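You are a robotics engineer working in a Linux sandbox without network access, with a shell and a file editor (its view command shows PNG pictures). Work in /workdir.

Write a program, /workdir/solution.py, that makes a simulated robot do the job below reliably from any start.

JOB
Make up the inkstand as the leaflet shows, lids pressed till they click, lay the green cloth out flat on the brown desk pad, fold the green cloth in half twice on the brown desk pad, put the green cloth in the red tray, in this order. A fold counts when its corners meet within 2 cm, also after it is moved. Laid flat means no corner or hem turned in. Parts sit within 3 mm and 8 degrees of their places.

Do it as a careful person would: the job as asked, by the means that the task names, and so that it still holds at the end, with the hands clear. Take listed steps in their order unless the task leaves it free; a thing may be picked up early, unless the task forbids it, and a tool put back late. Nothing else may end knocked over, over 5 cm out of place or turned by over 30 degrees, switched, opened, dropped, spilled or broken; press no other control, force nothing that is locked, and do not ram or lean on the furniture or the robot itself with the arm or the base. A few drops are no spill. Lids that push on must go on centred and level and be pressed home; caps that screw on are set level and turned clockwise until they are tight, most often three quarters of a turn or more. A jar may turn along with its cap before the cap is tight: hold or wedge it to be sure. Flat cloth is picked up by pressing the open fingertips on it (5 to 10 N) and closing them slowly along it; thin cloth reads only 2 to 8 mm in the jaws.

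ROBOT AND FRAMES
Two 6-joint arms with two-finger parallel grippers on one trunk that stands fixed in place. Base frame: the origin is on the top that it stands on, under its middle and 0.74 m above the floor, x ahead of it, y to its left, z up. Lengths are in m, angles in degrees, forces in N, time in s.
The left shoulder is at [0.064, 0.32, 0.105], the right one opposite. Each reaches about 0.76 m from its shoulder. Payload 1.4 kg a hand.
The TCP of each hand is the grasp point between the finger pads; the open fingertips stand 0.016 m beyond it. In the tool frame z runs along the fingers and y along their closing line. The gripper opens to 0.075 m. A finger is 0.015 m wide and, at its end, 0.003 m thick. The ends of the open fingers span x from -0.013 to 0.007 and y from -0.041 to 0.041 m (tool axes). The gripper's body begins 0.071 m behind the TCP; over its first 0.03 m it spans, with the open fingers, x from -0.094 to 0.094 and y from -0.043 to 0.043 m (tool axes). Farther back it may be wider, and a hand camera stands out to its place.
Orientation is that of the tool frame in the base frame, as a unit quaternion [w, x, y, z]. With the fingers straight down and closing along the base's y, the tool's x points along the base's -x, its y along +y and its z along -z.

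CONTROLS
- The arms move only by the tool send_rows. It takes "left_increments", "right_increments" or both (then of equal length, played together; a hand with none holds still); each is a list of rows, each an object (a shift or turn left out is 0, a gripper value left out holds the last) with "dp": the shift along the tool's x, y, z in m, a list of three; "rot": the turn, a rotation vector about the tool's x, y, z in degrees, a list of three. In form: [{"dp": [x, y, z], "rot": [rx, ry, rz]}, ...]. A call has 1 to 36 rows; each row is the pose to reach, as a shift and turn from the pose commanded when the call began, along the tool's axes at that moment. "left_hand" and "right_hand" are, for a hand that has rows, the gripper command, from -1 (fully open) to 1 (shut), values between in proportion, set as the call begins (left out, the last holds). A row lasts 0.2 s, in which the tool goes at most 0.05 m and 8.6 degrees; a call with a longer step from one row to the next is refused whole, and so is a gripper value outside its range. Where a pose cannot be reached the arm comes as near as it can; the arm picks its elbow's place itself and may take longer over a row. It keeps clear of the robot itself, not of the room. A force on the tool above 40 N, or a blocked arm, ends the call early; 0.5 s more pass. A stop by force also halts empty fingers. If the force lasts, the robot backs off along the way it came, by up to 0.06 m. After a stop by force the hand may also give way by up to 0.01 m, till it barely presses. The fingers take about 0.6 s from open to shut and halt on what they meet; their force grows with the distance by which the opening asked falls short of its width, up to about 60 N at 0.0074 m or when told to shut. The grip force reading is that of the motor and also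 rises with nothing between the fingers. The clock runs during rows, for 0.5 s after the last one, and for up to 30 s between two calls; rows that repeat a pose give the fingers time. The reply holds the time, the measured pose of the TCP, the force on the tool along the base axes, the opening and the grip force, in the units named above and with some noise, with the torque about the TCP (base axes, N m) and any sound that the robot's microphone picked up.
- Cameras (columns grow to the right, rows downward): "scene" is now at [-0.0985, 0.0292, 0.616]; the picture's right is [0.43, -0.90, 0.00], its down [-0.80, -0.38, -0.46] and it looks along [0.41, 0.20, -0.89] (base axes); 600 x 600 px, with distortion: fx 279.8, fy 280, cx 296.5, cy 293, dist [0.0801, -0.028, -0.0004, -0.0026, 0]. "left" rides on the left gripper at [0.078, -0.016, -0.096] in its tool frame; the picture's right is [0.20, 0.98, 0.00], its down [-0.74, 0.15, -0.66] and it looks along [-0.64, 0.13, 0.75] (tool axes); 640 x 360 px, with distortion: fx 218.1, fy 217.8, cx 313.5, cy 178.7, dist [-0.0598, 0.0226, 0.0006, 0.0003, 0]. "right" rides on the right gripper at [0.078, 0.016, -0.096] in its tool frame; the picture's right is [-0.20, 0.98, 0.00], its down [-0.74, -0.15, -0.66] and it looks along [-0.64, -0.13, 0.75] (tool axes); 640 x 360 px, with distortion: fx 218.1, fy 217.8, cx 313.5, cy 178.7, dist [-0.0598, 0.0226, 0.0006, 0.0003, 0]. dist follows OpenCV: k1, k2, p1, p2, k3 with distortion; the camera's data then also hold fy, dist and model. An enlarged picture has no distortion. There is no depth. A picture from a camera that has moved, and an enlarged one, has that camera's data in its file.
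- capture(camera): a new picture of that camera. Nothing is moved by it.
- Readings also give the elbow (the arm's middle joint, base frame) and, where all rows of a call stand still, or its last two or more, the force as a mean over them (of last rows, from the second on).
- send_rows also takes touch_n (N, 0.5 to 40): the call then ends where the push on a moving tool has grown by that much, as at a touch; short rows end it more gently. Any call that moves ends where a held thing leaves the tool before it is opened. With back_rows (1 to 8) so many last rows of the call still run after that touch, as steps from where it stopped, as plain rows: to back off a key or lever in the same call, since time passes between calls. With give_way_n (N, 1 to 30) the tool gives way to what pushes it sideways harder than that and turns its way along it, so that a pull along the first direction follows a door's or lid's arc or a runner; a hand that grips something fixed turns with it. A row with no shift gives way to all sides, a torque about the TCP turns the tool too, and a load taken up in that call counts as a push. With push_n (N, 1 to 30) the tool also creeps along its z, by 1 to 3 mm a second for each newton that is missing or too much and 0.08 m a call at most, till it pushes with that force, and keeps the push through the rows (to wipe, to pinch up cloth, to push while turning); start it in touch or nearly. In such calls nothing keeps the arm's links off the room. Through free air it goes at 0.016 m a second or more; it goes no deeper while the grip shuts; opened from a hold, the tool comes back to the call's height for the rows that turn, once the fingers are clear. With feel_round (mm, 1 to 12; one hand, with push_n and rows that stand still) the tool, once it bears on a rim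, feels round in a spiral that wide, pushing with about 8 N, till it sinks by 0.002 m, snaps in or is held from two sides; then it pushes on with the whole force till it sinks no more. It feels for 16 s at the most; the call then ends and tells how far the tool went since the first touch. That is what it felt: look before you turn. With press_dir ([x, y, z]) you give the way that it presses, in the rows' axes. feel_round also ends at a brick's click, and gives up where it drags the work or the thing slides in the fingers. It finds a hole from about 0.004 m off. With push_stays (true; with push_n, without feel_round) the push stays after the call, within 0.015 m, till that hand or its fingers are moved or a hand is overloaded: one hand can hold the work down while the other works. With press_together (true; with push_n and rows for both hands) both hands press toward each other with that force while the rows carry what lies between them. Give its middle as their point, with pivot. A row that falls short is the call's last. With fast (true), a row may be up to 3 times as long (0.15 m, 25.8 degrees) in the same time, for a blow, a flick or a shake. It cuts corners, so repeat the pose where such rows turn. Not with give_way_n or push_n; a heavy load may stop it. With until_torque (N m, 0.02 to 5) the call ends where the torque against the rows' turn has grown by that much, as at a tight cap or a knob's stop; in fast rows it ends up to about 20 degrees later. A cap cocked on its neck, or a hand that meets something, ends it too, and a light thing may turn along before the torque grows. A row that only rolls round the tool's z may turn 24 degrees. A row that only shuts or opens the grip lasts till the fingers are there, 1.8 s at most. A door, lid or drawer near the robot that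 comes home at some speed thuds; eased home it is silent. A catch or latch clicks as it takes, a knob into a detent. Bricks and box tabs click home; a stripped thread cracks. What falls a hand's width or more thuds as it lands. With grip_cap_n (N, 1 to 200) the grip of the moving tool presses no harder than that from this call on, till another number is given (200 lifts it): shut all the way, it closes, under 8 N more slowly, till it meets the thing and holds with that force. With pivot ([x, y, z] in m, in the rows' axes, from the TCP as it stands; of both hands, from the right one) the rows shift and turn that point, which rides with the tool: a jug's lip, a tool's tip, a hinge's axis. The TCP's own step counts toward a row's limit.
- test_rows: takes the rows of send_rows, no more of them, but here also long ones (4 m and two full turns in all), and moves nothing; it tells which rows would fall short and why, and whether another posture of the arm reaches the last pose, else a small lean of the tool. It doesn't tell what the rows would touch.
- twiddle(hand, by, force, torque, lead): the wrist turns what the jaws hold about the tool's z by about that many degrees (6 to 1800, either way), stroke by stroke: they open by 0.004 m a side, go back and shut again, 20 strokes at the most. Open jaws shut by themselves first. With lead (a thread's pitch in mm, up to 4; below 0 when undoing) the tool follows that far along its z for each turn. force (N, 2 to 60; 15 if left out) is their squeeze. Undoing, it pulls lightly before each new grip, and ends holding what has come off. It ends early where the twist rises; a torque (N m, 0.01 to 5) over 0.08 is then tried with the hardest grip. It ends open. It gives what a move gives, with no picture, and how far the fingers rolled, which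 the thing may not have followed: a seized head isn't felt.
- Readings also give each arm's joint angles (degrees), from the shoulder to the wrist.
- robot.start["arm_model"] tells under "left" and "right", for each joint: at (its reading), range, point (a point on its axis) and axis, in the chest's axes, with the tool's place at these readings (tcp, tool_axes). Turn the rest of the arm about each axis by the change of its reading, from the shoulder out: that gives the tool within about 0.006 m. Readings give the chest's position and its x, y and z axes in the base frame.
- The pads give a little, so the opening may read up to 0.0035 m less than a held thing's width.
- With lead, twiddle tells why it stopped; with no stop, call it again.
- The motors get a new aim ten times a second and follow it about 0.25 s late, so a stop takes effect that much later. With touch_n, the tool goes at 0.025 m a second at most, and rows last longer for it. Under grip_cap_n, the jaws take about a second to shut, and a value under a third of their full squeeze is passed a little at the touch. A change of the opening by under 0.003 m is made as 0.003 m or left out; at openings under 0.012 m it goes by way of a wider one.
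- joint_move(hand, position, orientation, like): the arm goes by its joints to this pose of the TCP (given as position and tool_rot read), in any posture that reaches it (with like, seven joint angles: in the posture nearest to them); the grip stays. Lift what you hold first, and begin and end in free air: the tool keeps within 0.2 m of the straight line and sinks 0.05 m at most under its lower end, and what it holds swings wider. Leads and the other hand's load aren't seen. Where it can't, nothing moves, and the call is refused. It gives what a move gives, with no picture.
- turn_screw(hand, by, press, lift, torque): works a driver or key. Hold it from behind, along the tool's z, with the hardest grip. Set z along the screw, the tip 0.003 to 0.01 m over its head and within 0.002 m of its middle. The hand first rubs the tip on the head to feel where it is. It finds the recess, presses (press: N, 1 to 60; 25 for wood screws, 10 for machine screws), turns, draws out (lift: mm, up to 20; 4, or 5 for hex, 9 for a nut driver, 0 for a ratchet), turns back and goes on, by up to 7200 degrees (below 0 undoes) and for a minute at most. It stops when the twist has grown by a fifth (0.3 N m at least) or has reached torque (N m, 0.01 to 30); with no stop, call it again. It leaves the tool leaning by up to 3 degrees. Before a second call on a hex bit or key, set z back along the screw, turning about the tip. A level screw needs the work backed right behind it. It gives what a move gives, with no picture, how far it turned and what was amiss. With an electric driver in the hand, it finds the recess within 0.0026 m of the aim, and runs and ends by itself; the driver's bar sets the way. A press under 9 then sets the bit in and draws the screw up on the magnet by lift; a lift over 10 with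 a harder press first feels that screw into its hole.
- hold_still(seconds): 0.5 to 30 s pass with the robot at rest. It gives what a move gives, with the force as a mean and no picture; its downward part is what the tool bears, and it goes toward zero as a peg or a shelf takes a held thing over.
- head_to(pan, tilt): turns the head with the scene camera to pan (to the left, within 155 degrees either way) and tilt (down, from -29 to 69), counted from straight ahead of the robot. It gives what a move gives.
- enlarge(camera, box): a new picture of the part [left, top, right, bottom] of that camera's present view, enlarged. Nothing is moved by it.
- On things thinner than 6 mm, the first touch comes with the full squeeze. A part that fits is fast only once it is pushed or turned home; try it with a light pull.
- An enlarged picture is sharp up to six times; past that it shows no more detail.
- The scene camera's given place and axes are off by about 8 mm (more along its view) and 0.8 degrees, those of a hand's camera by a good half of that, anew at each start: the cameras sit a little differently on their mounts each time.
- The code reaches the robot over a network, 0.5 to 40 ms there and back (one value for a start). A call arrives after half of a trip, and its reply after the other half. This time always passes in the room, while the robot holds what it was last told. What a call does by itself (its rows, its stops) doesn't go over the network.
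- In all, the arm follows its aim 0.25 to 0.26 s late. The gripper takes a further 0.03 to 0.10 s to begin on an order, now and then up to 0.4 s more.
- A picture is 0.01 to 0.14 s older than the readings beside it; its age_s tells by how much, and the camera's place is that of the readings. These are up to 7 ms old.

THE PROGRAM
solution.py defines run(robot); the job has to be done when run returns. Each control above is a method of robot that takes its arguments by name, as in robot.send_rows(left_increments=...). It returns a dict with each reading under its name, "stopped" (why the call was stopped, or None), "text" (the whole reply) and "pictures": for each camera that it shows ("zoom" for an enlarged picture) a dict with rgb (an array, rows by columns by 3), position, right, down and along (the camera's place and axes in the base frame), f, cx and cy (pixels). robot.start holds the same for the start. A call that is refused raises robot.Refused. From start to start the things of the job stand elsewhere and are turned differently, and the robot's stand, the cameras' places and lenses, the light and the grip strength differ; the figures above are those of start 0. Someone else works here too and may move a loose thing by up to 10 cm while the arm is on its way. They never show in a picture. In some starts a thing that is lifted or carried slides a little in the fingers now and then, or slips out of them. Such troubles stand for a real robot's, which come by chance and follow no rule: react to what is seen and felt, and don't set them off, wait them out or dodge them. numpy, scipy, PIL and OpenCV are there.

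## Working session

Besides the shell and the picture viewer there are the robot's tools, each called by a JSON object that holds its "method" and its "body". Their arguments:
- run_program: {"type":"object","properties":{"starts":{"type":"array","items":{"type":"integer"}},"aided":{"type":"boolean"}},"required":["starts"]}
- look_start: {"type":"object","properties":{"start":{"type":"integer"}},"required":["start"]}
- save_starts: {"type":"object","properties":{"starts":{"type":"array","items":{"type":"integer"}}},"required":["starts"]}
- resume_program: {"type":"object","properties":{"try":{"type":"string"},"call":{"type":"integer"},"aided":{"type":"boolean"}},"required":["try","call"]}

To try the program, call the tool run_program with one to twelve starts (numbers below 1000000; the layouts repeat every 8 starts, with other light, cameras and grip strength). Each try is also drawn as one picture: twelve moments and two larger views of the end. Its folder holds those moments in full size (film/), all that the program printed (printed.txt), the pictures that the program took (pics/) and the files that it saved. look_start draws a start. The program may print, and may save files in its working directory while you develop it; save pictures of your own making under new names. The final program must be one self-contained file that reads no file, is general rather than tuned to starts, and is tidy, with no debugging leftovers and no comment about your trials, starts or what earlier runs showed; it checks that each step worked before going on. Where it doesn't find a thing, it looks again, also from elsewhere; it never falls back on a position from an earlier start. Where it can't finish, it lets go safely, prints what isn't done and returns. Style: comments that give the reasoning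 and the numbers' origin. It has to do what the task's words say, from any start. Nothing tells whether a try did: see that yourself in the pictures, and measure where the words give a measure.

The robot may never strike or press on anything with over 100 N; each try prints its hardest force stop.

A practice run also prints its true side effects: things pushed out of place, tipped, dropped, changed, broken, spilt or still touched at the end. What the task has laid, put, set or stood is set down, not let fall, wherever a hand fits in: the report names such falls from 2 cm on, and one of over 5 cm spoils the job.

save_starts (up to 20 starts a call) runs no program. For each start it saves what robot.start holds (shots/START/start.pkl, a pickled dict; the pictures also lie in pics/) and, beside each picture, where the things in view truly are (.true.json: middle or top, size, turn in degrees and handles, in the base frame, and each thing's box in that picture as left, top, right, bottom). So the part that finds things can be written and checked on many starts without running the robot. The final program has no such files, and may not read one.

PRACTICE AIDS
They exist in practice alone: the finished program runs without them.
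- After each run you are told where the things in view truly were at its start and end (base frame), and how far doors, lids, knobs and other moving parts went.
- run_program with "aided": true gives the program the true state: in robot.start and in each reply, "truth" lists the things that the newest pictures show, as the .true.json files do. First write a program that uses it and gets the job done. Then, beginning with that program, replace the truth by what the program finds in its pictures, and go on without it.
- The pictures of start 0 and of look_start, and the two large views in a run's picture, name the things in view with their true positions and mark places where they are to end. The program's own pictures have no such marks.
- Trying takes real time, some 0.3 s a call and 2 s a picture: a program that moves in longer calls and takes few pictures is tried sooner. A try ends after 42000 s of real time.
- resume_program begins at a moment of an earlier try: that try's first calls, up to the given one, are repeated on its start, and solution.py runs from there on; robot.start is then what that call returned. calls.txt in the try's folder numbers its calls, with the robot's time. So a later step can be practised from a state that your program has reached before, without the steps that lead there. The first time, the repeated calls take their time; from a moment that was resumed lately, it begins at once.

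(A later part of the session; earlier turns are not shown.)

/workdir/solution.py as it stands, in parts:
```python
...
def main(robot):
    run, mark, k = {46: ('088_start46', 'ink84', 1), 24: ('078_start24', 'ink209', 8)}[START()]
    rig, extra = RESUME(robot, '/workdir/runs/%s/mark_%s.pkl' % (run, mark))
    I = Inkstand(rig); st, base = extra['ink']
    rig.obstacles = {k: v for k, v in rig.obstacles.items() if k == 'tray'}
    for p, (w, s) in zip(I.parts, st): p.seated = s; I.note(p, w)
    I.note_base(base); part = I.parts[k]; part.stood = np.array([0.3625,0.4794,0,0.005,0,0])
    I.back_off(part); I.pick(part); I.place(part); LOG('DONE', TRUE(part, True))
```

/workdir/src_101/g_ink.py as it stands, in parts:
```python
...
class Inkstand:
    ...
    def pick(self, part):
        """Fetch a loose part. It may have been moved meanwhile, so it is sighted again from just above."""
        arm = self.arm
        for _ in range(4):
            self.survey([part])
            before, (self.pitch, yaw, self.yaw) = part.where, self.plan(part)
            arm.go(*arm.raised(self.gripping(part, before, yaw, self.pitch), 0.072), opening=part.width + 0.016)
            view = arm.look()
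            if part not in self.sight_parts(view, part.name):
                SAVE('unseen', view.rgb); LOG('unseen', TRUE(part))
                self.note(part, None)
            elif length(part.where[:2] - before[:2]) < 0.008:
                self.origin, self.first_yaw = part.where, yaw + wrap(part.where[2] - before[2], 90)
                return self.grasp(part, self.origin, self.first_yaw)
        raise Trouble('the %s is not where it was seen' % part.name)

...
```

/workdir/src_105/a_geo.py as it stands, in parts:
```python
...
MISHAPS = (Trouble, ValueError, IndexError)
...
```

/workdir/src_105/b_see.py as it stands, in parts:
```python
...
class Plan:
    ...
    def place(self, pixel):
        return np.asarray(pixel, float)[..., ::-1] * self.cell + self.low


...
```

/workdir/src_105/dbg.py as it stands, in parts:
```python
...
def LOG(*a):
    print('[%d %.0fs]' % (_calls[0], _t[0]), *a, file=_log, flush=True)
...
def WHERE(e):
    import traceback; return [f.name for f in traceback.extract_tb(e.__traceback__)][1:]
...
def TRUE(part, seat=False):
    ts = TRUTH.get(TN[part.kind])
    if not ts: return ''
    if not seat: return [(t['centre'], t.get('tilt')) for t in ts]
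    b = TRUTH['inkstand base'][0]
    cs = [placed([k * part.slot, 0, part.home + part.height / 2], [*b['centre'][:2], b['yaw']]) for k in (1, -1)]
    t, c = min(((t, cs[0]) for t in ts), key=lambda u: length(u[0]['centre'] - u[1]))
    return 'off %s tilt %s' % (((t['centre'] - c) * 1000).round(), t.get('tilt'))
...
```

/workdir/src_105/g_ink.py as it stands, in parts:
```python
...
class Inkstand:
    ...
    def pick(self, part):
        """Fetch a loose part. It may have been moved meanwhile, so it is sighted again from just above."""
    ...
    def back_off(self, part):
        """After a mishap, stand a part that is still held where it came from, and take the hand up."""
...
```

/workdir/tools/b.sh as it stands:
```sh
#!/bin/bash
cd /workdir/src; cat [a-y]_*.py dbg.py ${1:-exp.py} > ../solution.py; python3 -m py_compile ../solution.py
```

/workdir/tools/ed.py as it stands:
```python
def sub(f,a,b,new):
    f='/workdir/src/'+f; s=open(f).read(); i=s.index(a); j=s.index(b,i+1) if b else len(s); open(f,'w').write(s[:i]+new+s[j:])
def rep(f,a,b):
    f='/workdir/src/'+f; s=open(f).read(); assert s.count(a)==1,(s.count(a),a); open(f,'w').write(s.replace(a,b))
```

```bash
cd /workdir && cat src/m_cloth.py src/n_cloth.py
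```

```text
# ------------------------------------------------------------------ cloth

CLOTH_SIDE = 0.31
CLOTH_PLAN = Plan((-0.08, -0.36), (0.50, 0.52), 0.001)
GATHER = 0.045  # the opening from which a pinch begins
NIP = 0.0004  # this opening holds a ridge of cloth with some 10 N; shut hard, the fingers mat its layers together
EMPTY = 0.0008  # half of what one layer reads between shut fingers
HEAP = 0.24 * CLOTH_SIDE ** 2  # the most that a crumpled cloth covers
STRIDE = 0.002  # between the points of an outline of the cloth


def behind_robot(rig, view, z):
    """The cells of the plan that the robot hides, or nearly hides, from its head."""
    robot = behind(view, np.r_[rig.left.posture.balls, rig.right.posture.balls, POLE[:8], FOOT_PLATE], 0.015)
    return sample(robot, view.project(at(CLOTH_PLAN.xy, z))) > 0


def cloth_in(rig, view, z, hidden):
    """The cells of the plan that show cloth in a picture.

    In any light, green is 1.26 times as high against red on grey things as on the pad, and 2 times
    on the cloth. Its sheen is grey, so grey counts where nothing but the pad could be in view.
    """
    uv, pad = view.project(at(CLOTH_PLAN.xy, z)), rig.model['pad']
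    rgb, seen = sample(blur(view.rgb, 1.0), uv) + 0.1, view.inside(uv)
    bare = (np.abs((CLOTH_PLAN.xy - pad[:2]) @ rot('z', pad[2])[:2, :2]).max(-1) < PAD_SIDE / 2 - 0.006) & seen & ~hidden
    ratio = rgb[..., 1] / rgb[..., 0]
    if bare.any() and np.percentile(ratio[bare], 3) < 0.86:
        rig.pad_colour = np.median(rgb[bare & (ratio < 1.08 * np.percentile(ratio[bare], 3))], 0)
    red, green, _ = rig.pad_colour
    sure = rgb[..., 1] > 1.40 * green / red * rgb[..., 0] + 1.5
    sheen = bare & (ratio > 1.16 * green / red) & (rgb[..., 0] < 0.8 * red)
    mask = ndimage.binary_opening(seen & (sure | sheen), iterations=1)
    return largest(ndimage.binary_closing(mask, iterations=2), sure)


class Patch:
    """The cloth as the head sees it, taken to lie at the height z."""

    def __init__(self, rig, z=0.002):
        points = None
        for _ in range(2):
            self.view = rig.look(points, 14)
            self.hidden = behind_robot(rig, self.view, z)
            mask = cloth_in(rig, self.view, z, self.hidden)
            if mask.sum() * CLOTH_PLAN.cell ** 2 < 0.03 * CLOTH_SIDE ** 2:
                raise Trouble('the cloth is not to be seen')
            points = at(CLOTH_PLAN.xy[mask][::37], z)
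        self.trace(ndimage.binary_fill_holes(mask), CLOTH_PLAN.picture(self.view, z)[0][..., 1])

    def trace(self, mask, light):
        """Find the outline, and the creases: where the shading changes by 2.5 % a millimetre."""
        self.mask, self.area = mask, mask.sum() * CLOTH_PLAN.cell ** 2
        self.middle = CLOTH_PLAN.xy[mask].mean(0)
        self.depth = ndimage.distance_transform_edt(mask) * CLOTH_PLAN.cell
        self.creased = ndimage.gaussian_gradient_magnitude(np.log(light + 5), 1.3) > 0.025
        contour = cv2.findContours(mask.astype(np.uint8), cv2.RETR_EXTERNAL, cv2.CHAIN_APPROX_NONE)[0][0]
        rim = ndimage.gaussian_filter1d(CLOTH_PLAN.place(contour[:, 0]), 1.0, axis=0, mode='wrap')
        way = np.r_[0, np.cumsum(length(np.diff(rim, axis=0)))]
        self.rim = np.stack([np.interp(np.arange(0, way[-1], STRIDE), way, part) for part in rim.T], -1)

    def stretch(self, i, j):
        """The outline from its point i on to j."""
        return np.roll(self.rim, -i, 0)[:(j - i) % len(self.rim) + 1]

    def roughness(self, i, j):
        """The creased share of the 25 mm of cloth that border a stretch of the outline."""
        band = (self.depth > 0.006) & (self.depth < 0.025)
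        near = cdist(CLOTH_PLAN.xy[band][::3], self.stretch(i, j)[::4]).min(1) < 0.025
        return self.creased[band][::3][near].mean()

    def legs(self, reach):
        n = round(reach / STRIDE)
        return np.roll(self.rim, -n, 0) - self.rim, np.roll(self.rim, n, 0) - self.rim

    def angles(self, reach):
        """The inner angle of the outline at each of its points, between legs of this length."""
        ahead, back = (np.degrees(np.arctan2(leg[:, 1], leg[:, 0])) for leg in self.legs(reach))
        return (back - ahead) % 360

    def cornerness(self, i):
        """Up to 1 for a true corner lying flat: folds are rounded, and meet a hem at any angle."""
        near, far = self.angles(0.012)[i], self.angles(0.03)[i]
        square = np.exp(-((near - 97) / 22) ** 2 - ((far - 93) / 16) ** 2)
        return max(square, 0.4 * (near < 90 and far < 90))

    def vertices(self, widest=150):
        angle = (self.angles(0.012) + self.angles(0.03)) / 2
        return np.flatnonzero((angle == ndimage.minimum_filter1d(angle, 17, mode='wrap')) & (angle < widest))

    def within(self, point, depth):
        """The nearest place that lies this far inside the outline."""
        inside = CLOTH_PLAN.xy[self.depth >= depth]
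        return inside[length(inside - point).argmin()]

    def along_hem(self, i, way, depth=0.009):
        """Places for two fingertips just inside the outline, from its point i on (way: 1 or -1)."""
        outer = self.within(self.rim[i % len(self.rim)], depth)
        ahead = np.roll(self.rim, -i, 0)[::way]
        inner = self.within(ahead[np.argmax(length(ahead - outer) > GATHER)], depth)
        return outer, outer + GATHER * unit(inner - outer)

    def bulge(self, i, way):
        """How far the next 6 cm of the outline stray from a straight line."""
        leg = np.roll(self.rim, -i, 0)[::way][3:30]
        return np.ptp(leg @ toward(heading(leg[-1] - leg[0]) + 90))

    def hems(self):
        """Stretches (doubt, i, j) of the outline that may be a hem lying open: long, straight, smooth, from a corner."""
        bends = cv2.approxPolyDP(self.rim.astype(np.float32), 0.007, True)[:, 0]
        ends, found = list(self.vertices(145)), []
        ends += [i for i in cdist(bends, self.rim).argmin(1) if length(self.rim[ends] - self.rim[i]).min() > 0.025]
        for i, j in itertools.permutations(ends, 2):
            stretch, chord = self.stretch(i, j), self.rim[j] - self.rim[i]
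            if length(chord) > 0.09 and len(stretch) * STRIDE < 1.4 * length(chord):
                crooked = np.ptp(stretch @ toward(heading(chord) + 90))
                whole = abs(length(chord) - CLOTH_SIDE) < 0.017 and crooked < 0.015 and self.area > 0.6 * CLOTH_SIDE ** 2
                found.append((-4 * whole + np.interp(length(chord), [0.09, 0.16, 0.31, 0.33, 0.36], [3.5, 2, 0, 0, 4]) + crooked / 0.02
                              + 8 * self.roughness(i, j) - 1.5 * (self.cornerness(i) + self.cornerness(j)), i, j))
        return sorted(found)

    def far_edge(self, width, slack=0.035):
        """The right and left ends of a straight edge of this width that faces away from the robot, if there is one."""
        found, corners = [], self.vertices(130)
        for i in corners:
            for j in corners:
                edge, way = self.rim[j] - self.rim[i], (j - i) % len(self.rim) * STRIDE
                if abs(length(edge) - width) < slack and way < 1.12 * length(edge) and abs(heading(edge) - 90) < 45:
                    found.append((abs(length(edge) - width), i, j))
        return self.rim[list(min(found)[1:])] if found else None

    def onto_far_edge(self, ends):
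        """Two points shifted along x onto the line that fits the far edge between them, where no hand hides it."""
        columns = np.flatnonzero(self.mask.any(0))
        edge = CLOTH_PLAN.xy[-1 - self.mask[::-1, columns].argmax(0), columns]
        edge = edge[(edge[:, 1] > ends[0, 1] + 0.04) & (edge[:, 1] < ends[1, 1] - 0.025)]
        slope, offset = stats.theilslopes(edge[:, 0], edge[:, 1])[:2]
        return np.c_[offset + slope * ends[:, 1], ends[:, 1]]

    def far_corners(self):
        return self.rim[(self.rim @ [[1, 1], [-1, 1]]).argmax(0)]

    def near_corners(self):
        return self.rim[(self.rim @ [[-1, -1], [-1, 1]]).argmax(0)]

    def in_plain_view(self, points):
        return sample(self.hidden.astype(np.float32), CLOTH_PLAN.pixel(points)) == 0

    def quadrangle(self):
        """Corners of the four straight sides that fit the outline: near left, near right, far right, far left."""
        box = cv2.boxPoints(cv2.minAreaRect(self.rim.astype(np.float32))).astype(float)
        out = unit(box - np.roll(box, 1, 0)) + unit(box - np.roll(box, -1, 0))
        corners = box[np.argsort([(heading(v) - 90) % 360 for v in out])]
        for _ in range(3):
            nearest = np.where(self.in_plain_view(self.rim), self.off_sides(corners).argmin(0), 4)
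            if np.bincount(nearest, minlength=4)[:4].min() < 5:
                break
            lines = [cv2.fitLine(self.rim[nearest == k] * 1000, cv2.DIST_L1, 0, 0.01, 0.01).ravel() for k in range(4)]
            lines = np.array([[-dy, dx, (dy * x - dx * y) / 1000] for dx, dy, x, y in lines], float)
            crossings = np.cross(np.roll(lines, 1, 0), lines)
            corners = crossings[:, :2] / crossings[:, 2:]
        return corners

    def bluntness(self):
        """By how much the outline falls short of each of those corners."""
        return cdist(self.quadrangle(), self.rim).min(1)

    def off_sides(self, corners):
        """Distances of the outline's points from each side of a polygon."""
        sides, ways = np.roll(corners, -1, 0) - corners, self.rim - corners[:, None]
        share = np.clip(np.einsum('kni,ki->kn', ways, sides) / length(sides)[:, None] ** 2, 0, 1)
        return length(ways - share[..., None] * sides[:, None])




# --------------------------------------------------------- handling cloth

SCOOP_TILT = 50  # degrees from upright, as far as the hand's body allows


def scooping(arm, flip=0.0):
    """The tilt of a hand that has scooped up an edge and turned it over by this share of half a turn.

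    The left wrist runs out of roll first, and makes up for it by leaning.
    """
    return (20 * flip, -SCOOP_TILT + 5 * flip, -135 * flip) if arm.side == 'left' else (0, SCOOP_TILT, 175 * flip)


def sole(R):
    """From the TCP to the middle of the line on which the ends of the fingers bear."""
    return R @ [np.interp(-R[2, 0], [-0.09, 0.09], [HEEL, TOE]), 0, TIP]


def standing(point, R):
    return np.asarray(point, float) - sole(R), R


def compromise(wishes, before=None, beside=None):
    """Turns (rotation vectors) away from the wished poses that give the arms room, and the poses then.

    wishes gives each arm's (point, R); the turns are kept small and near to those before.
    A single arm makes room for the other as it stands, or for the posture beside that it is to take.
    """
    idle = [beside or arm.other.posture for arm in wishes if arm.other not in wishes]
    before = np.zeros(3 * len(wishes)) if before is None else before

    @functools.lru_cache(None)
    def posture(arm, *vector):
        return Posture(arm, standing(wishes[arm][0], turn(vector) @ wishes[arm][1]))

    def postures(x):
        return [posture(arm, *vector) for arm, vector in zip(wishes, x.reshape(-1, 3))]

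    def room(x):
        both = postures(x)
        return np.concatenate([each.room for each in both] + [[Posture.apart(*both, *idle)]])

    def misfit(x):
        return np.r_[x / 40, (x - before) / 60, np.logaddexp(0, 5 * (0.8 - room(x)))]

    x, rng = descend(misfit, before), np.random.default_rng(0)
    for _ in range(12):
        if room(x).min() < 0.7:  # caught in a corner
            x = min(x, descend(misfit, before + rng.normal(0, 15, len(x))), key=lambda x: length(misfit(x)))
    if room(x).min() < 0.6: LOG('tight', [w[0] for w in wishes.values()], x.round(), np.argmin(room(x)), 'room %.2f' % room(x).min())
    if room(x).min() < 0.4:
        raise Trouble('the arms have no room')
    return x, [each.pose for each in postures(x)]


def carry(rig, routes, step=0.025, beside=None):
    """Lead the fingertips along routes of (x, y, z, yaw) and maybe a new tilt, leaning no more than the arms need."""
    routes = {arm: np.array([[*station, *arm.tilt][:7] for station in [[*arm.spot, arm.yaw], *route]], float)
              for arm, route in routes.items()}
    counts = np.max([length(np.diff(route, axis=0) / ([0.03, 0.03, 0.04] + 4 * [20])) for route in routes.values()], 0)
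    fine = [np.concatenate([np.linspace(a, b, int(n) + 2)[1:] for a, b, n in zip(route, route[1:], counts)])
            for route in routes.values()]
    turns = np.concatenate([turn_of(arm.goal[1] @ down(arm.yaw, *arm.tilt).T) for arm in routes])
    stations = []
    for points in zip(*fine):
        turns, poses = compromise({arm: (p[:3], down(*p[3:])) for arm, p in zip(routes, points)}, turns, beside)
        stations.append(poses)
    for arm, route in routes.items():
        arm.yaw, *arm.tilt = route[-1, 3:]
    return rig.travel(dict(zip(routes, zip(*stations))), step, free=False)


def carry_between(rig, way, step=0.025):
    """Lead both hands as one through stations of (x, y, z, span, turn): their middle, distance and turn from y."""
    now = wrap(heading(rig.left.spot - rig.right.spot) - 90)
    return carry(rig, {arm: [[*([x, y] + k * span / 2 * toward(turned + 90)), z, arm.yaw + turned - now,
                              *(scooping(arm, *flip) if flip else ())] for x, y, z, span, turned, *flip in way]
                       for arm, k in ((rig.left, 1), (rig.right, -1))}, step)


def shift(rig, moves, step=0.012, beside=None):
    return carry(rig, {arm: [[*(arm.spot + move), arm.yaw]] for arm, move in moves.items()}, step, beside)


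def lift_off(rig, arms):
    shift(rig, {arm: 0.05 * UP for arm in arms}, 0.02)


class Stance:
    """A way for a hand to stand on the cloth, with one open fingertip on outer and the other toward a heading.

    On spread cloth the inner finger stays (meet 1), so that the rest lies as it was seen;
    on a heap the fingers meet halfway (meet 0), or they would dig into more layers.
    """

    def __init__(self, arm, outer, direction, pitch, meet, cost):
        self.arm, self.pitch, self.meet = arm, pitch, meet
        self.spot, self.ridge = (outer + share * GATHER / 2 * toward(direction) for share in (1, 1 + meet))
        self.yaw = arm.outward(self.spot) + wrap(direction + 90 - arm.outward(self.spot), 180)
        self.inner, R = np.sign(toward(self.yaw + 90) @ toward(direction)), down(self.yaw, pitch)
        self.open = Posture(arm, standing(at(self.spot, -0.005), R), GATHER)
        self.shut = Posture(arm, standing(at(self.ridge, -0.005), R), 0.0)
        room = min(min(each.room.min(), each.apart(arm.other.posture) - 0.5) for each in (self.open, self.shut))
        self.cost = cost + (pitch / 60) ** 2 + 4 * max(0, 1.2 - room)
        if arm.side == 'left':  # folded up beside its foot, this arm mostly fails to raise a ridge
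            self.cost += np.interp(self.spot[0], [0.13, 0.2], [2, 0])


def stances_on(arm, patch, i, way):
    """Stances for pinching an end of a hem. A ridge forms most surely across a hem, least so on the bias."""
    corner = patch.angles(0.03)[i] < 150
    outer, inner = patch.along_hem(i + (0 if corner else 6 * way), way)
    along = heading(inner - outer)
    choices = [(along, patch.bulge(i, way) / 0.005), (along + 90 * way, 1.0)]
    if corner:
        across = wrap(heading(patch.along_hem(i, -way)[1] - outer) - along)
        choices[1:] = [(along + np.clip(across, -95, 95), 0.6 + patch.bulge(i, -way) / 0.01), (along + across / 2, 1.0)]
    meet = int(patch.area > HEAP)
    best = [min((Stance(arm, outer, direction, pitch, meet, cost) for pitch in range(-32, 50, 8)), key=lambda each: each.cost)
            for direction, cost in choices]
    return [each for each in best if each.cost < 3.5]


def set_down(rig, wishes, force):
    poses = dict(zip(wishes, compromise(wishes)[1]))
    for arm, pose in poses.items():
        arm.go(*pose, opening=arm.opening)
    low = compromise({arm: (at(point, 0.007), R) for arm, (point, R) in wishes.items()})[1]
    rig.travel({arm: [standing(at(point, z), R if arm.opening > 0.01 else pose[1]) for z in (0.025, 0.007)]
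                for (arm, (point, R)), pose in zip(wishes.items(), low)}, 0.015)
    for arm in wishes:
        press(arm, force)


def work_fingers(rig, arms, opening, meet, step, rest=0, cap=200):
    """Open or shut pressing fingers; meet 1 keeps the inner one still, 0 their middle.

    They go in steps, because a lower layer of cloth only follows fingers that are slow.
    """
    starts = {arm: (*arm.goal, arm.opening) for arm in arms}
    steps = max(1, int(np.ceil(max(abs(arm.opening - opening) for arm in arms) / step)))
    for share in np.arange(1, steps + 1) / steps:
        closed = {arm: share * (start[2] - opening) for arm, start in starts.items()}
        poses = {arm: [(p + meet * arm.inner * R[:, 1] * closed[arm] / 2, R)] for arm, (p, R, _) in starts.items()}
        openings = {arm: start[2] - closed[arm] for arm, start in starts.items()}
        for _ in range(3):
            try:
                rig.play(poses, openings, rest=rest, free=False, grip_cap_n=cap)
                break
            except Trouble:  # a ridge that collapses between the fingers is taken for a thing lost
                pass


def pinch(stance):
    """Press the open fingertips on the cloth, shut them on a ridge of it and raise that a little."""
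    arm = stance.arm
    arm.yaw, arm.tilt, arm.inner, arm.opening = stance.yaw, (stance.pitch, 0, 0), stance.inner, GATHER
    if not arm.rig.rehearsing: LOG('stance', arm.side, stance.spot, 'cost %.2f yaw %.0f pitch %.0f' % (stance.cost, stance.yaw, stance.pitch))
    set_down(arm.rig, {arm: (at(stance.spot, 0.08), stance.open.pose[1])}, 7)
    work_fingers(arm.rig, [arm], 0.012, stance.meet, 0.012)
    work_fingers(arm.rig, [arm], NIP, 0, 0.012, cap=15)  # so small an opening is only met by a hand at rest
    arm.move(arm.goal[0] + 0.015 * UP, step=0.004)
    if not arm.rig.rehearsing: LOG('pinched', arm.width, arm.SQ)
    check_hold([arm])


def stroke_corner(rig, corner, inward, bluntness):
    """Open a corner that a crease keeps turned over: one finger holds the cloth, the other sweeps out over it.

    The hand leans by 3 degrees, so that the sweeping finger lifts off; else it drags the cloth along.
    """
    outer = corner + (bluntness + 0.018 - GATHER) * toward(inward)
    stance = min((Stance(arm, outer, inward, pitch, 1, 0) for arm in rig.arms for pitch in range(-32, 50, 8)),
                 key=lambda each: each.cost)
    arm, R = stance.arm, turn(at(3 * toward(inward + 90), 0)) @ stance.shut.pose[1]
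    arm.yaw, *arm.tilt = *angles_of(R), 0
    arm.inner, arm.opening = stance.inner, 0.004; LOG('stroke', arm.side, corner, bluntness, stance.cost)
    set_down(rig, {arm: (at(stance.ridge, 0.04), R)}, 5)
    work_fingers(rig, [arm], bluntness + 0.03, 1, 0.01)
    lift_off(rig, [arm])


def holds(arm):
    return arm.opening < 2 * NIP and arm.width > EMPTY


def check_hold(arms):
    if not all(map(holds, arms)):
        raise Trouble('a hand does not hold the cloth')


def let_go(rig, arms, opening=0.04):
    rig.play({arm: [arm.goal] * 3 for arm in arms}, {arm: opening for arm in arms}, rest=0)
    lift_off(rig, arms)


def slide(rig, spots, pivot, goal, angle):
    """Press the hands on their spots of the cloth and draw it over the desk.

    Its point pivot comes to the goal while it turns by the angle. The hands lean from the start as
    they must at the end, and part a little, which keeps the cloth between them taut. The soft
    wrists trail; part of that is made up for, and the rest they catch up as they slowly ease off.
    """
    for arm, spot in spots.items():
        arm.yaw, arm.tilt, arm.opening = arm.outward(spot) - angle / 2, (0, 0, 0), 0.004
    places = np.linspace([*pivot, 0], [*goal, angle], 2 + int(abs(angle) / 12))
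    for where in places[[-1, 0]]:
        wishes = {arm: (placed(at(spot - pivot, 0), where), down(arm.yaw + where[2], *arm.tilt)) for arm, spot in spots.items()}
        for arm, (_, R) in zip(spots, compromise(wishes)[1]):
            arm.yaw, *arm.tilt = *angles_of(rot('z', -where[2]) @ R), 0
    set_down(rig, {arm: (at(spot, 0.04), down(arm.yaw, *arm.tilt)) for arm, spot in spots.items()}, 6); f0 = [(arm.spot - at(spots[arm], 0)) * 1000 for arm in spots]
    middle = np.mean(list(spots.values()), 0)
    carry(rig, {arm: [[*placed(at(spot - pivot + 0.003 * unit(spot - middle), arm.spot[2] - 0.001), where), arm.yaw + where[2]]
                      for where in places[1:]] for arm, spot in spots.items()}, 0.008); f1 = [np.r_[(arm.read[0] - arm.aim[0])[:2] * 1000, arm.force[2]] for arm in spots]
    lags = {arm: at(0.6 * (arm.aim[0] - arm.read[0]), 0) for arm in spots}
    shift(rig, lags, 0.002)
    shift(rig, {arm: at(-lag / 2, 0.005) for arm, lag in lags.items()}, 0.001)
    lift_off(rig, spots); LOG('   slide', *np.round(f0), '|', *np.round(f1), [np.round(arm.tilt) for arm in spots])


def scoop(rig, sides):
    """Take the cloth by its faces where it juts over the desk's edge; sides gives each hand's y of its edge.

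    The lower finger dives past the edge, reaches 25 mm under all layers, rises with them and moves a little
    way in over the desk.
    """
    width = np.ptp(list(sides.values()))  # on narrow cloth the upper fingers would meet
    opening, under = np.interp(width, [0.15, 0.18], [0.06, FULL_OPENING]), min(0.025, (width - 0.098) / 2)
    for arm in sides:
        arm.yaw, arm.tilt, arm.opening = 0.0, scooping(arm), opening
    wishes = {arm: (np.array([rig.brink + 0.02, y, 0.02]), down(0, *arm.tilt)) for arm, y in sides.items()}
    stations = {}
    for (arm, y), (_, R) in zip(sides.items(), compromise(wishes)[1]):
        arm.inner = -np.sign(R[2, 1])
        toe, slant = R @ [0.007, arm.inner * opening / 2, TIP], min(0, R[0, 2] / R[2, 2])
        stations[arm] = [([rig.brink + x + slant * min(z, 0), y + MIRROR[arm.side] * inward, z] - toe, R) for x, inward, z in
                         [(0.012, -0.018, 0.015), (0.008, -0.012, -0.026), (0.005, under, -0.033), (0.003, under, 0.004),
                          (-0.002, under, 0.004)]]
        arm.go(*stations[arm].pop(0), opening=opening)
    rig.travel({arm: way[:2] for arm, way in stations.items()}, 0.008); ims = [HANDS(rig)]
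    rig.travel({arm: way[2:] for arm, way in stations.items()}, 0.008); ims += [HANDS(rig)]
    work_fingers(rig, list(sides), 0.0, 1, 0.016, 1); ims += [HANDS(rig)]; SAVE('scoop', np.hstack(ims))
    LOG('scoop', [arm.width for arm in sides])
    check_hold(sides)


def slip_out(rig, arms):
    """Let go of scooped cloth; the lower fingers leave sideways, so that their pulls cancel."""
    for arm in arms:
        arm.inner = -np.sign(arm.goal[1][2, 1])
    work_fingers(rig, arms, 0.02, 1, 0.02, 1)
    shift(rig, {arm: at(-MIRROR[arm.side] * 0.035 * toward(arm.yaw + 90), 0.003) for arm in arms})
    lift_off(rig, arms)


def put_down(rig):
    """After a mishap, lay whatever hangs from the hands on the pad, and free them."""
    holding = [arm for arm in rig.arms if holds(arm) and arm.tips[2] > 0.04]
    withdraw(rig, [arm for arm in rig.arms if arm not in holding])
    if holding:
        move = rig.model['pad'][:2] + [0.08, -0.04] - np.mean([arm.spot[:2] for arm in holding], 0)
        with contextlib.suppress(Trouble):
            shift(rig, {arm: at(move, max(0, 0.15 - arm.spot[2])) for arm in holding}, 0.025)
        with contextlib.suppress(Trouble):
            shift(rig, {arm: (0.012 - arm.spot[2]) * UP for arm in holding}, 0.025)
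            if holding[0].opening < NIP / 2:
                slip_out(rig, holding)
        withdraw(rig, holding)


def withdraw(rig, arms):
    """Open the hands and take them aside; an arm that is in the other's way gets a second turn."""
    for arm in 2 * list(arms):
        with contextlib.suppress(Trouble):
            if arm.opening < 0.03:
                arm.grip(0.03)
        with contextlib.suppress(Trouble):
            if arm.tips[2] < 0.045:
                arm.move(arm.goal[0] + (0.06 - arm.tips[2]) * unit(UP - arm.goal[1][:, 2]))
        with contextlib.suppress(Trouble):
            step_aside(rig, [arm])
```

```bash
cd /workdir && cat src/p_fold.py; cat src/exp_loop.txt
```

```text
# ------------------------------------------- spreading, folding and stowing

HALF = CLOTH_SIDE / 2


def inspect(rig):
    step_aside(rig)
    return PATCH(rig, 'p')


def lane(rig):
    """The y along which the spread cloth keeps clear of the things on either side of the pad."""
    return rig.model['pad'][1] - 0.015


def pad_front(rig):
    return rig.model['pad'][0] + PAD_SIDE / 2


def take_far_edge(rig, width, y, jut):
    """Slide the cloth until its far edge juts over the desk's, and scoop up both ends of that edge.

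    Cloth follows a pull but not a push, so no end is moved back. An overhang droops and then cannot
    be measured, so the last pull starts from a place seen, and is nearly straight.
    Returns the distance of the hands, and how far the cloth reaches out beside the right and the left one.
    """
    patch = inspect(rig)
    ends, pulls = patch.far_edge(width), 0
    if ends is None:
        raise Trouble('the cloth shows no straight edge')
    for first in (True, False, False, False, False):
        LOG('ends', ends.ravel())
        jutting = ends[:, 0] > rig.brink + (0.002 if pulls < 2 else -0.004)
        if jutting.all():
            break
        way = heading(ends[1] - ends[0])
        spots = ends + np.outer([1, -1], toward(way)) * 0.022 + 0.05 * toward(way + 90)
        if first and abs(way - 90) > 8:
            x = max(rig.brink - 0.025, ends[:, 0].max())
        else:
            x, pulls = rig.brink + (0.012 if pulls else jut), pulls + 1
        ends[jutting, 0] = x
        slide(rig, dict(zip(rig.arms, spots)), ends.mean(0), [x, y if first else ends[:, 1].mean()], 90 - heading(ends[1] - ends[0]))
        patch = inspect(rig)
        ends = patch.far_corners()
    else:
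        raise Trouble('the cloth does not slide')
    across = CLOTH_PLAN.xy[patch.mask & (np.abs(CLOTH_PLAN.xy[..., 0] - rig.brink + 0.008) < 0.003), 1]
    scoop(rig, {rig.right: across.min(), rig.left: across.max()})
    right, left = rig.right.spot, rig.left.spot
    return length(left - right), (right[1] - across.min(), across.max() - left[1])


def lead_of_edge(rig, span):
    """How far the scooped edge reaches out beyond the fingers."""
    middle = (rig.left.spot + rig.right.spot) / 2
    rim = PATCH(rig, 'held', z=middle[2]).rim - middle[:2]
    return np.clip(np.mean([rim[np.abs(rim[:, 1] - k * (span / 2 - 0.02)) < 0.008, 0].max() for k in (1, -1)]), 0, 0.03)


def draw_in(rig, patch):
    """Pull cloth that hangs over the desk's edge back onto the pad; if it is spread, by its near side."""
    ends = patch.quadrangle()[[1, 0]]
    way = heading(ends[1] - ends[0])
    near = pad_front(rig) + 0.004 - CLOTH_SIDE
    if patch.area > 0.6 * CLOTH_SIDE ** 2 and ends[:, 0].max() > near + 0.008:
        spots = ends + np.outer([0.025, -0.04], toward(way)) + 0.06 * toward(way - 90)
        spots = dict(zip(rig.arms, [patch.within(spot, 0.015) for spot in spots]))
        return slide(rig, spots, ends.mean(0), [near, lane(rig)], 90 - way)
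    spots = [patch.within([rig.brink - 0.16, patch.middle[1] + side], 0.015) for side in (-0.11, 0.11)]
    spots = dict(zip(rig.arms, spots)) if spots[1][1] - spots[0][1] > 0.13 else {rig.right: patch.within(np.mean(spots, 0), 0.015)}
    slide(rig, spots, patch.middle, [patch.middle[0] - 0.07, lane(rig) - 0.02], 0)


def hanging_yaw(yaw):
    """The nearest yaw that both wrists can keep while the cloth hangs between them."""
    return np.clip(yaw, -30, 50)


def tauten(rig, place):
    """Lift the cloth and draw the hands apart until it pulls, or as far as a hem reaches; returns their distance.

    The pull is lost in the joints' friction, but the soft arms then trail by more than their usual 1.5 mm.
    """
    left, right = rig.left, rig.right
    least = np.clip(length(left.spot - right.spot) - 0.01, 0.085, 0.24)
    turned = wrap(heading(left.spot - right.spot) - 90)
    carry(rig, {arm: [[*arm.spot[:2], 0.12, arm.yaw],
                      [*(place + [0, -MIRROR[arm.side] * least / 2, 0]), hanging_yaw(arm.yaw - turned)]]
                for arm in rig.arms}); f0 = []
    for span in np.arange(least + 0.005, CLOTH_SIDE - 0.02, 0.01):
        carry_between(rig, [(*place, span, 0)])
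        check_hold(rig.arms)
        lag = sum(MIRROR[arm.side] * (arm.read[0] - arm.aim[0])[1] for arm in rig.arms); f0.append(round(lag * 1000, 1))
        if lag > 0.004:
            break
    if not rig.rehearsing: LOG('   tauten %.3f -> %.3f' % (least, span), f0)
    return max(least, span - 0.012)


def stances_on_hem(rig, patch, tried, turn):
    """Stances for the two hands on the ends of the likeliest hem, the farther one first.

    A hem that is turned from y by about this angle is preferred, and so is one that was not tried before.
    """
    stances, options = functools.lru_cache(None)(stances_on), []
    for doubt, i, j in patch.hems():
        if sum(option[0] < doubt for option in options) >= 12:
            break
        if patch.area > HEAP:  # what was held last lies near, and may be twisted
            doubt += np.interp(patch.rim[[i, j], 0], [rig.brink - 0.25, rig.brink - 0.19], [1, 0]).sum()
        for one, other, flipped in (((i, 1), (j, -1), 0), ((j, -1), (i, 1), 0.5)):
            turned = wrap(heading(patch.rim[one[0]] - patch.rim[other[0]]) - 90)
            if abs(turned) > 110:
                continue
            for left, right in itertools.product(stances(rig.left, patch, *one), stances(rig.right, patch, *other)):
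                again = sum(max(length(left.spot - a), length(right.spot - b)) < 0.025 for a, b in tried)
                twist = max(abs(each.yaw - turned - hanging_yaw(each.yaw - turned)) for each in (left, right))
                options.append((doubt + flipped + 2 * again + (left.cost + right.cost) / 2 + (twist / 70) ** 2
                                + ((abs(turned) - turn) / (40 if turn or patch.area < HEAP else 100)) ** 2
                                + (max(0, 1 - left.shut.apart(right.shut)) / 2) ** 2
                                + (max(0, 0.12 - length(left.ridge - right.ridge)) / 0.035) ** 2, left, right))
    for c, left, right in sorted(options, key=lambda option: option[0])[:12]:
        tried.append((left.spot, right.spot))
        both = (left, right) if left.spot[0] > right.spot[0] + 0.1 else (right, left)
        LOG('option', left.spot.round(3), right.spot.round(3), '%.1f %.1f %.1f = %.1f' % (left.cost, right.cost, left.shut.apart(right.shut), c))
        if rig.can_do(lambda: pull_open(rig, *both)):
            return both
    raise Trouble('the hands cannot get at the cloth')


def make_room(rig, first, second):
    """Lean the hand that has pinched away from where the other will, and draw it back no more than it must."""
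    nearest = min(second.open, second.shut, key=first.shut.apart)
    for back in np.arange(0, 0.1, 0.015):
        move = at(back * unit(first.ridge - second.ridge), back / 3)
        with contextlib.suppress(Trouble):
            wish = (first.arm.spot + move, down(first.yaw, first.pitch))
            if length(compromise({first.arm: wish}, beside=nearest)[0]) < 45:
                break
    else:
        raise Trouble('the hands are in each other\'s way')
    shift(rig, {first.arm: move}, beside=nearest)


def pull_open(rig, first, second):
    """Pinch both ends of a hem, hang the cloth over the desk's edge and drag it in, which smooths its far half."""
    pinch(first)
    make_room(rig, first, second)
    pinch(second)
    y = lane(rig) - 0.015
    span = tauten(rig, np.array([rig.brink - 0.06, y, 0.32]))
    way = [(0.035, 0.28), (0.04, 0.12), (-0.04, 0.04), (-0.20, 0.04), (-0.24, 0.08), (-0.285, 0.02)]
    carry_between(rig, [(rig.brink + x, y, z, span, 0) for x, z in way])
    let_go(rig, rig.arms)


def iron(rig, y, span):
    """Lift the scooped cloth, let its free hem down beyond the desk's edge, and begin to drag it in.

    The face that lay up then rubs on the desk, which opens what was turned over onto it.
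    """
    way = [(0, 0.05), (-0.03, 0.20), (0.012, 0.31), (0.04, 0.295), (0.03, 0.25)]
    carry_between(rig, [(rig.brink + x, y, z, span, 0) for x, z in way])
    carry_between(rig, [(pad_front(rig) - 0.068, y, 0.25, span, 0)], step=0.015)


def hang_out(rig, width):
    """Lift the cloth by its far corners until the near ones fall open, and lay it down outward.

    The hem must trail as it lands, or it tucks under; so the cloth is laid too far out, to be drawn in next.
    """
    y, near, far = lane(rig), FOOT['left'][0] + 0.14, rig.brink + 0.05  # no nearer can the left hand be held that high
    span, _ = take_far_edge(rig, width, y, 0.016)
    iron(rig, y, span)
    carry_between(rig, [(near + 0.03, y, 0.26, span, 0), (near, y, 0.325, span, 0)], step=0.015)
    rig.robot.hold_still(seconds=1.5); SEE(rig, 'hang', HB - [0.15, 0, 0])
    way = [(near, 0.295), (near + 0.08, 0.262), (far - 0.025, 0.045), (far, 0.008)]
    carry_between(rig, [(x, y, z, span, 0) for x, z in way], step=0.015)
    check_hold(rig.arms)
    slip_out(rig, rig.arms)


def is_oblong(patch, along_x, along_y, slack):
    """Whether the outline, as far as it is in view, has four straight sides of these lengths and sharp corners."""
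    q = patch.quadrangle()
    seen = patch.in_plain_view(q)
    off = (length(q - np.roll(q, -1, 0)) - [along_y, along_x] * 2) * np.where(seen & np.roll(seen, -1), 1, 0.6)
    blunt = patch.bluntness()[seen].max()
    ragged = patch.off_sides(q).min(0)[patch.in_plain_view(patch.rim)].max()
    LOG('oblong off', (off * 1000).round(), 'blunt', (patch.bluntness() * 1000).round(), 'ragged %.0f' % (ragged * 1000), 'skew %.1f' % wrap(heading(q[0] + q[3] - q[1] - q[2]) - heading(q[2] + q[3] - q[0] - q[1]) - 90), q.mean(0))
    return max(np.ptp(off) / 1.7, abs(off.mean()), blunt, ragged) < slack


def layers_meet(patch):
    """Whether the layers lie neatly at the near right corner: no edge or hump shows more than 12 mm inside."""
    near = length(CLOTH_PLAN.xy - patch.near_corners()[0]) < 0.06
    LOG('layers', (patch.creased & near & (patch.depth > 0.012)).sum(), 'pleat', (patch.creased & (patch.depth > 0.02)).sum())
    return (patch.creased & near & (patch.depth > 0.012)).sum() < 120  # cells; an edge is three wide


def is_pleated(patch):
    """Whether a crease runs right across. It would open as the cloth is carried, and push one corner out."""
    return (patch.creased & (patch.depth > 0.02)).sum() > 500


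def spread_out(rig):
    """Work on the cloth, whatever its state, until it lies flat on the pad.

    There the left shoulder hides one corner, so that one is judged before the cloth is drawn in.
    """
    tried, hung, blunt, unstroked = [], 0, np.inf, []
    for slack in np.r_[[0.01] * 16, np.linspace(0.01, 0.018, 34)]:  # wavy hems stray by up to 8 mm
        earlier, blunt = blunt, np.inf
        try:
            patch = inspect(rig); MARK(rig, 'spread%d' % _calls[0])
            width, corner, ears = 0, np.inf, []
            if patch.area > 0.6 * CLOTH_SIDE ** 2:
                edge, q, short = patch.far_edge(CLOTH_SIDE, 0.08), patch.quadrangle(), patch.bluntness()
                width, corner = 0 if edge is None else length(edge[1] - edge[0]), min(earlier, short[0])
                ears = [k for k in unstroked if slack < short[k] < 0.03 and patch.in_plain_view(q)[k]
                        and q[k, 0] < rig.brink - 0.01 and length(q[k] - q[k ^ 1]) > CLOTH_SIDE - 0.02]
            flat = corner < slack and is_oblong(patch, CLOTH_SIDE, CLOTH_SIDE, slack); LOG('corner %.3f width %.3f' % (corner, width))
            if flat and patch.far_corners()[:, 0].mean() < pad_front(rig) + 0.015:
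                return
            if patch.middle[1] < rig.model['pad'][1] - PAD_SIDE / 2 + 0.03:
                fetch_back(rig, patch)
            elif ears:
                unstroked.remove(ears[0])
                stroke_corner(rig, q[ears[0]], heading(patch.middle - q[ears[0]]), short[ears[0]])
                blunt = corner
            elif flat or (patch.rim[:, 0] > rig.brink - 0.003).sum() * STRIDE > (0.06 if width else 0.02):
                draw_in(rig, patch)
                blunt = corner
            elif width and hung < (2 if width > CLOTH_SIDE - 0.008 else 1):
                hung, unstroked = hung + 1, [0, 1, 2, 3]
                hang_out(rig, width)
            elif patch.area < HEAP and patch.middle[0] < rig.brink - 0.2:  # too near for the left hand
                slide(rig, {rig.right: patch.middle}, patch.middle, [rig.brink - 0.14, lane(rig) - 0.02], 0)
            else:
                # A strip that is turned in along one side stays so until the cloth is hung by a side.
                turned, hung, unstroked = 90 if hung and width < CLOTH_SIDE - 0.008 else 0, 0, [2, 3]
                both = stances_on_hem(rig, patch, tried, turned); SHOWP(patch, 'q', [s.spot for s in both])
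                pull_open(rig, *both)
        except MISHAPS as trouble:
            LOG('TROUBLE', trouble, WHERE(trouble))
            put_down(rig)
    raise Trouble('the cloth does not come to lie flat')


def fetch_back(rig, patch):
    """Lift the cloth from where it lies beside the pad, as in the tray, and lower it onto the pad."""
    outer = patch.within(patch.middle, 0.6 * patch.depth.max())
    pinch(min((Stance(rig.right, outer - GATHER / 2 * toward(way), way, pitch, 0, 0)
               for way in (0, 90) for pitch in range(-16, 50, 8)), key=lambda each: each.cost))
    shift(rig, {rig.right: 0.27 * UP}, 0.025)
    put_down(rig)


def fold_once(rig):
    """Fold the flat cloth in half.

    Hung over the desk's edge and dragged in, its free half comes to lie smooth; the held edge is then
    brought out again to where the free one is seen, so the fingers let go just as they took hold.
    """
    y = lane(rig)
    span, beside = take_far_edge(rig, CLOTH_SIDE, y, 0.016)
    lead = lead_of_edge(rig, span); LOG('lead', lead, span, beside)
    iron(rig, y, span)
    carry_between(rig, [(pad_front(rig) - back, y, z, span, 0) for back, z in [(0.145, 0.16), (0.125, 0.055)]], step=0.015)
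    check_hold(rig.arms)
    ends = PATCH(rig, 'half').far_edge(CLOTH_SIDE - 0.015)
    LOG('half', None if ends is None else ends.ravel())
    if ends is None:
        raise Trouble('the lower half does not lie smooth')
    turned = heading(ends[1] - ends[0]) - 90
    ends[0] = ends[1] - max(length(ends[1] - ends[0]), CLOTH_SIDE - 0.004) * toward(turned + 90)  # a finger may hide this end
    aside = (beside[0] - beside[1]) / 2
    carry_between(rig, [(*placed([-0.045 - lead, aside, 0.026], [*ends.mean(0), turned]), span + 0.003, turned)], step=0.01)
    ends = PATCH(rig, 'again').onto_far_edge(ends); LOG('again', ends.ravel())  # the lower half creeps along with the upper
    turned = heading(ends[1] - ends[0]) - 90
    way = [(0, 0.026), (0.007, 0.008)]  # the held edge recedes by 4 mm as it falls, and the lower creeps on by 3
    carry_between(rig, [(*placed([x - lead, aside, z], [*ends.mean(0), turned]), span + 0.003, turned) for x, z in way], step=0.01)
    rig.look(); CLOTH('down')
    slip_out(rig, rig.arms)
    patch = inspect(rig)
    if not is_oblong(patch, HALF, CLOTH_SIDE, 0.015):
        raise Trouble('the corners of the first fold do not meet')
    return patch


def turn_round(rig, patch, reach, angle, goal):
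    """Give the folded cloth a quarter turn, the hands pressing on two spots that lie at reach from its middle."""
    q = patch.quadrangle()
    middle, turned = q.mean(0), heading(q[0] + q[3] - q[1] - q[2]) - 90
    spots = placed(at(np.outer([-1, 1], reach), 0), [*middle, turned])[:, :2]
    slide(rig, dict(zip(rig.arms, spots)), middle, goal, angle - turned)


def fold_again(rig):
    """Fold the doubled cloth, whose open side is on the right, by turning its far half over onto the near one.

    Its layers would shift if it hung free, so the near half stays down; it is only dragged out to where
    the left hand can reach it.
    """
    if not layers_meet(inspect(rig)):
        raise Trouble('the corners of the first fold do not meet')
    y = lane(rig) - 0.075
    span, beside = take_far_edge(rig, HALF, y, 0.02)
    lead = lead_of_edge(rig, span); LOG('lead', lead, span, beside)
    span += 0.005  # a slack edge curls, which stiffens the cloth behind it into a pleat
    carry_between(rig, [(rig.brink + 0.01, y, 0.05, span, 0, 0), (rig.brink + 0.04, y, 0.11, span, 0, 0.35)], step=0.012)
    x, y = Patch(rig).near_corners().mean(0); CLOTH('dragged')
    arch = [(0.19, 0.105, 0.48), (0.14, 0.09, 0.6), (0.085, 0.055, 0.8)]  # on this way the fold only ever rolls inward
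    carry_between(rig, [(x + out, y, z, span, 0, flip) for out, z, flip in arch], step=0.012)
    check_hold(rig.arms)
    ends = PATCH(rig, 'half').near_corners(); LOG('near', ends.ravel())
    turned = heading(ends[1] - ends[0]) - 90 - 3  # the left hand leans, so its end lands 7 mm farther on
    goal = placed([lead + 0.002, beside[0] + span / 2 - 0.004, 0], [*ends[0], turned])[:2]
    arch = [(0.025, 0.025, 0.95), (0, 0.009, 1)]
    carry_between(rig, [(*(goal + out * toward(turned)), z, span, turned, flip) for out, z, flip in arch], step=0.012)
    rig.look(); CLOTH('down')
    slip_out(rig, rig.arms)
    patch = inspect(rig); SPREAD('fold2')
    if not (layers_meet(patch) & is_oblong(patch, HALF, HALF, 0.014)) or is_pleated(patch):
        raise Trouble('the corners of the second fold do not meet')
    return patch


def stow(rig):
    """Carry the folded cloth to the tray by an open side, so that its corners stay clamped together."""
    y = lane(rig) - 0.05
    span, _ = take_far_edge(rig, HALF, y, 0.024)
    carry_between(rig, [(rig.brink - 0.04, y, 0.19, span, 0)])
    tray = find_tray(rig)
    for _ in range(3):  # the tray may have been moved meanwhile
        carry_between(rig, [(*placed([-0.085, 0, 0.19], tray), span, tray[2])])
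        before, tray = tray, find_tray(rig); SAVE('tray', rig.look().rgb)
        if length(tray[:2] - before[:2]) < 0.02:
            break
    way = [(-0.085, 0.155), (-0.025, 0.12), (0.055, 0.035), (0.08, 0.016)]
    carry_between(rig, [(*placed([x, 0, z], before), span, before[2]) for x, z in way], step=0.015)
    check_hold(rig.arms)
    slip_out(rig, rig.arms)
    step_aside(rig)
    patch = PATCH(rig, 'end', z=0.012); SPREAD('end')
    inside = np.abs((patch.rim - before[:2]) @ rot('z', before[2])[:2, :2]).max() < 0.125
    if not (is_oblong(patch, HALF, HALF, 0.025) and inside):
        raise Trouble('the cloth does not lie folded in the tray')


# ---------------------------------------------------------------- the job

def do_job(rig, steps):
    """Do the steps in their order, and keep in steps those that are still to do."""
    calibrate(rig); LOG('pad', rig.model['pad']); MARK(rig, 'cal')
    Inkstand(rig).make_up()
    cloth_steps = steps[1:]
    rig.brink = find_brink(rig); LOG('pad', rig.model['pad'], rig.brink); MARK(rig, 'ink')
    for tries_left in range(4, -1, -1):
        try:
            steps[:] = cloth_steps
            find_tray(rig)
            spread_out(rig); MARK(rig, 'flat%d' % tries_left)
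            steps.pop(0)
            turn_round(rig, fold_once(rig), [0, 0.11], -90, [rig.brink - 0.19, lane(rig) - 0.03]); MARK(rig, 'turned%d' % tries_left)
            turn_round(rig, fold_again(rig), [0.044, 0.044], 90, [rig.brink - 0.13, lane(rig) - 0.04]); MARK(rig, 'square%d' % tries_left)
            steps.pop(0)
            stow(rig)
            steps.pop(0)
            return
        except MISHAPS as trouble:
            LOG('TROUBLE', trouble, WHERE(trouble))
            if not tries_left:
                raise
            put_down(rig)


def main(robot):
    rig = Rig(Spy(robot))
    steps = ['make up the inkstand', 'lay the cloth out flat', 'fold the cloth twice', 'put the cloth in the tray']
    try:
        do_job(rig, steps)
    except MISHAPS as trouble:
        print('Not done: %s (%s).' % (', '.join(steps), trouble))
        put_down(rig) if rig.brink else withdraw(rig, rig.arms)
_stow = stow
def stow(rig):
    _stow(rig); LOG('DONE')
    if _t[0] < CAP[0] - 450: raise Trouble('once more')
```

```bash
cd /workdir && python3 - <<'E'
exec(open('tools/ed.py').read())
rep('exp_fall.txt',"""    I.back_off(part); I.pick(part); I.place(part); LOG('DONE', TRUE(part, True))""","""    for _ in range(4):
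        try:
            I.back_off(part); I.pick(part); I.place(part); LOG('DONE', TRUE(part, True)); break
        except MISHAPS as t: LOG('TROUBLE', t, WHERE(t), TRUE(part))""")
E
tools/b.sh exp_fall.txt
```

```text
(no output)
```

{"method": "resume_program", "body": {"try": "078_start24", "call": 209, "aided": true}}

```text
start 24: the program ran to its end; ended at 435 s after 62 calls; force stops 0; side effects: none; picture: runs/106_start24/film.png
truly, at the start (base frame, m): inkstand base middle [0.11, 0.538, 0.015], turned 94.0 degrees; inkwell middle [0.278, 0.631, 0.027], turned 97.0 degrees; pen socket middle [0.375, 0.525, 0.022], turned 92.0 degrees; desk pen middle [0.355, 0.474, 0.066], turned 92.0 degrees; inkwell middle [0.35, 0.634, 0.027], turned 88.0 degrees; pen socket middle [0.259, 0.522, 0.022], turned 92.0 degrees; desk pen middle [0.282, 0.474, 0.066], turned 91.0 degrees; sand shaker middle [0.317, 0.524, 0.028], turned 92.0 degrees; inkwell lid middle [0.351, 0.574, 0.015], turned 92.0 degrees; inkwell lid middle [0.279, 0.571, 0.015], turned 92.0 degrees; green cloth middle [0.185, 0.217, 0.025], its own corners [[0.276, 0.157, 0.006], [0.256, 0.236, 0.001], [0.128, 0.3, 0.001], [0.152, 0.144, 0.001]], 18% lying open; brown desk pad top [0.2, 0.215, 0.0], turned 90.0 degrees; red tray inside top [0.235, -0.137, 0.005], turned 90.0 degrees; inkstand leaflet middle [-0.139, 0.569, 0.133], turned 78.0 degrees; red tray middle [0.235, -0.137, 0.011], turned 90.0 degrees; inkstand parts tray middle [0.316, 0.558, 0.019], turned 92.0 degrees
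truly, at the end (base frame, m): inkstand base middle [0.11, 0.538, 0.015], turned 94.0 degrees; inkwell middle [0.113, 0.49, 0.034], turned 93.0 degrees; pen socket middle [0.104, 0.637, 0.029], turned 93.0 degrees; desk pen middle [0.115, 0.441, 0.079], turned 11.0 degrees; inkwell middle [0.107, 0.586, 0.034], turned 93.0 degrees; pen socket middle [0.116, 0.44, 0.029], turned 101.0 degrees; desk pen middle [0.105, 0.638, 0.079], turned 136.0 degrees; sand shaker middle [0.111, 0.538, 0.035], turned 98.0 degrees; inkwell lid middle [0.113, 0.49, 0.056], turned 173.0 degrees; inkwell lid middle [0.107, 0.586, 0.056], turned 160.0 degrees; green cloth middle [0.185, 0.217, 0.025], its own corners [[0.276, 0.157, 0.006], [0.256, 0.236, 0.001], [0.128, 0.3, 0.001], [0.152, 0.144, 0.001]], 18% lying open; brown desk pad top [0.2, 0.215, 0.0], turned 90.0 degrees; red tray inside top [0.235, -0.137, 0.005], turned 90.0 degrees; red tray middle [0.235, -0.137, 0.011], turned 90.0 degrees; inkstand parts tray middle [0.316, 0.559, 0.019], turned 92.0 degrees; inkstand leaflet middle [-0.139, 0.569, 0.133], turned 78.0 degrees
```

```bash
cd /workdir && grep -v 'survey\|sight' runs/106_start24/log.txt | cut -c1-220 | tail -30
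```

```text
[228 354s] fallen blue pen [(1.03, array([ 0.1491,  0.4597,  0.033 , -0.2621,  3.6808])), (1.45, array([  0.1308,   0.4596,   0.0314, 179.991 ,   2.3815]))]
[230 354s] fallen grasp 1.425569949496153 [0.1736 0.4595 0.0236] 359.9909680228294 0
[233 365s] picked blue pen 0.011 err [10.1  3.5 -0.5] tilt 87
[242 382s] picked blue pen 0.011 err [ 9.6  7.4 -0. ] tilt 90
[250 398s] in hole [ 0.3617  0.482  -0.0014] [0.3625 0.4794 0.     0.005  0.     0.    ] [([0.355, 0.476, 0.066], 1), ([0.105, 0.638, 0.079], 0)]
[252 401s] plan blue pen [ 0.99 20.   30.67 96.87]
[256 413s] picked blue pen 0.0113 err [6.9 5.4 0. ] tilt 1
[261 419s] held [-3.1 -0.1  0.  -1.1  0.1 -0.1] 0.80 0.80 12 12 err [ 7.5  2.2 -1. ] tilt 2
[268 431s]   push [ -0.   -0.1 -30.1]
[271 435s] placed blue pen share 0.77 z 0.0201 [-0.  1.] off [-2.  1.  0.] tilt 1
[271 435s] DONE off [-2.  1.  0.] tilt 1
```

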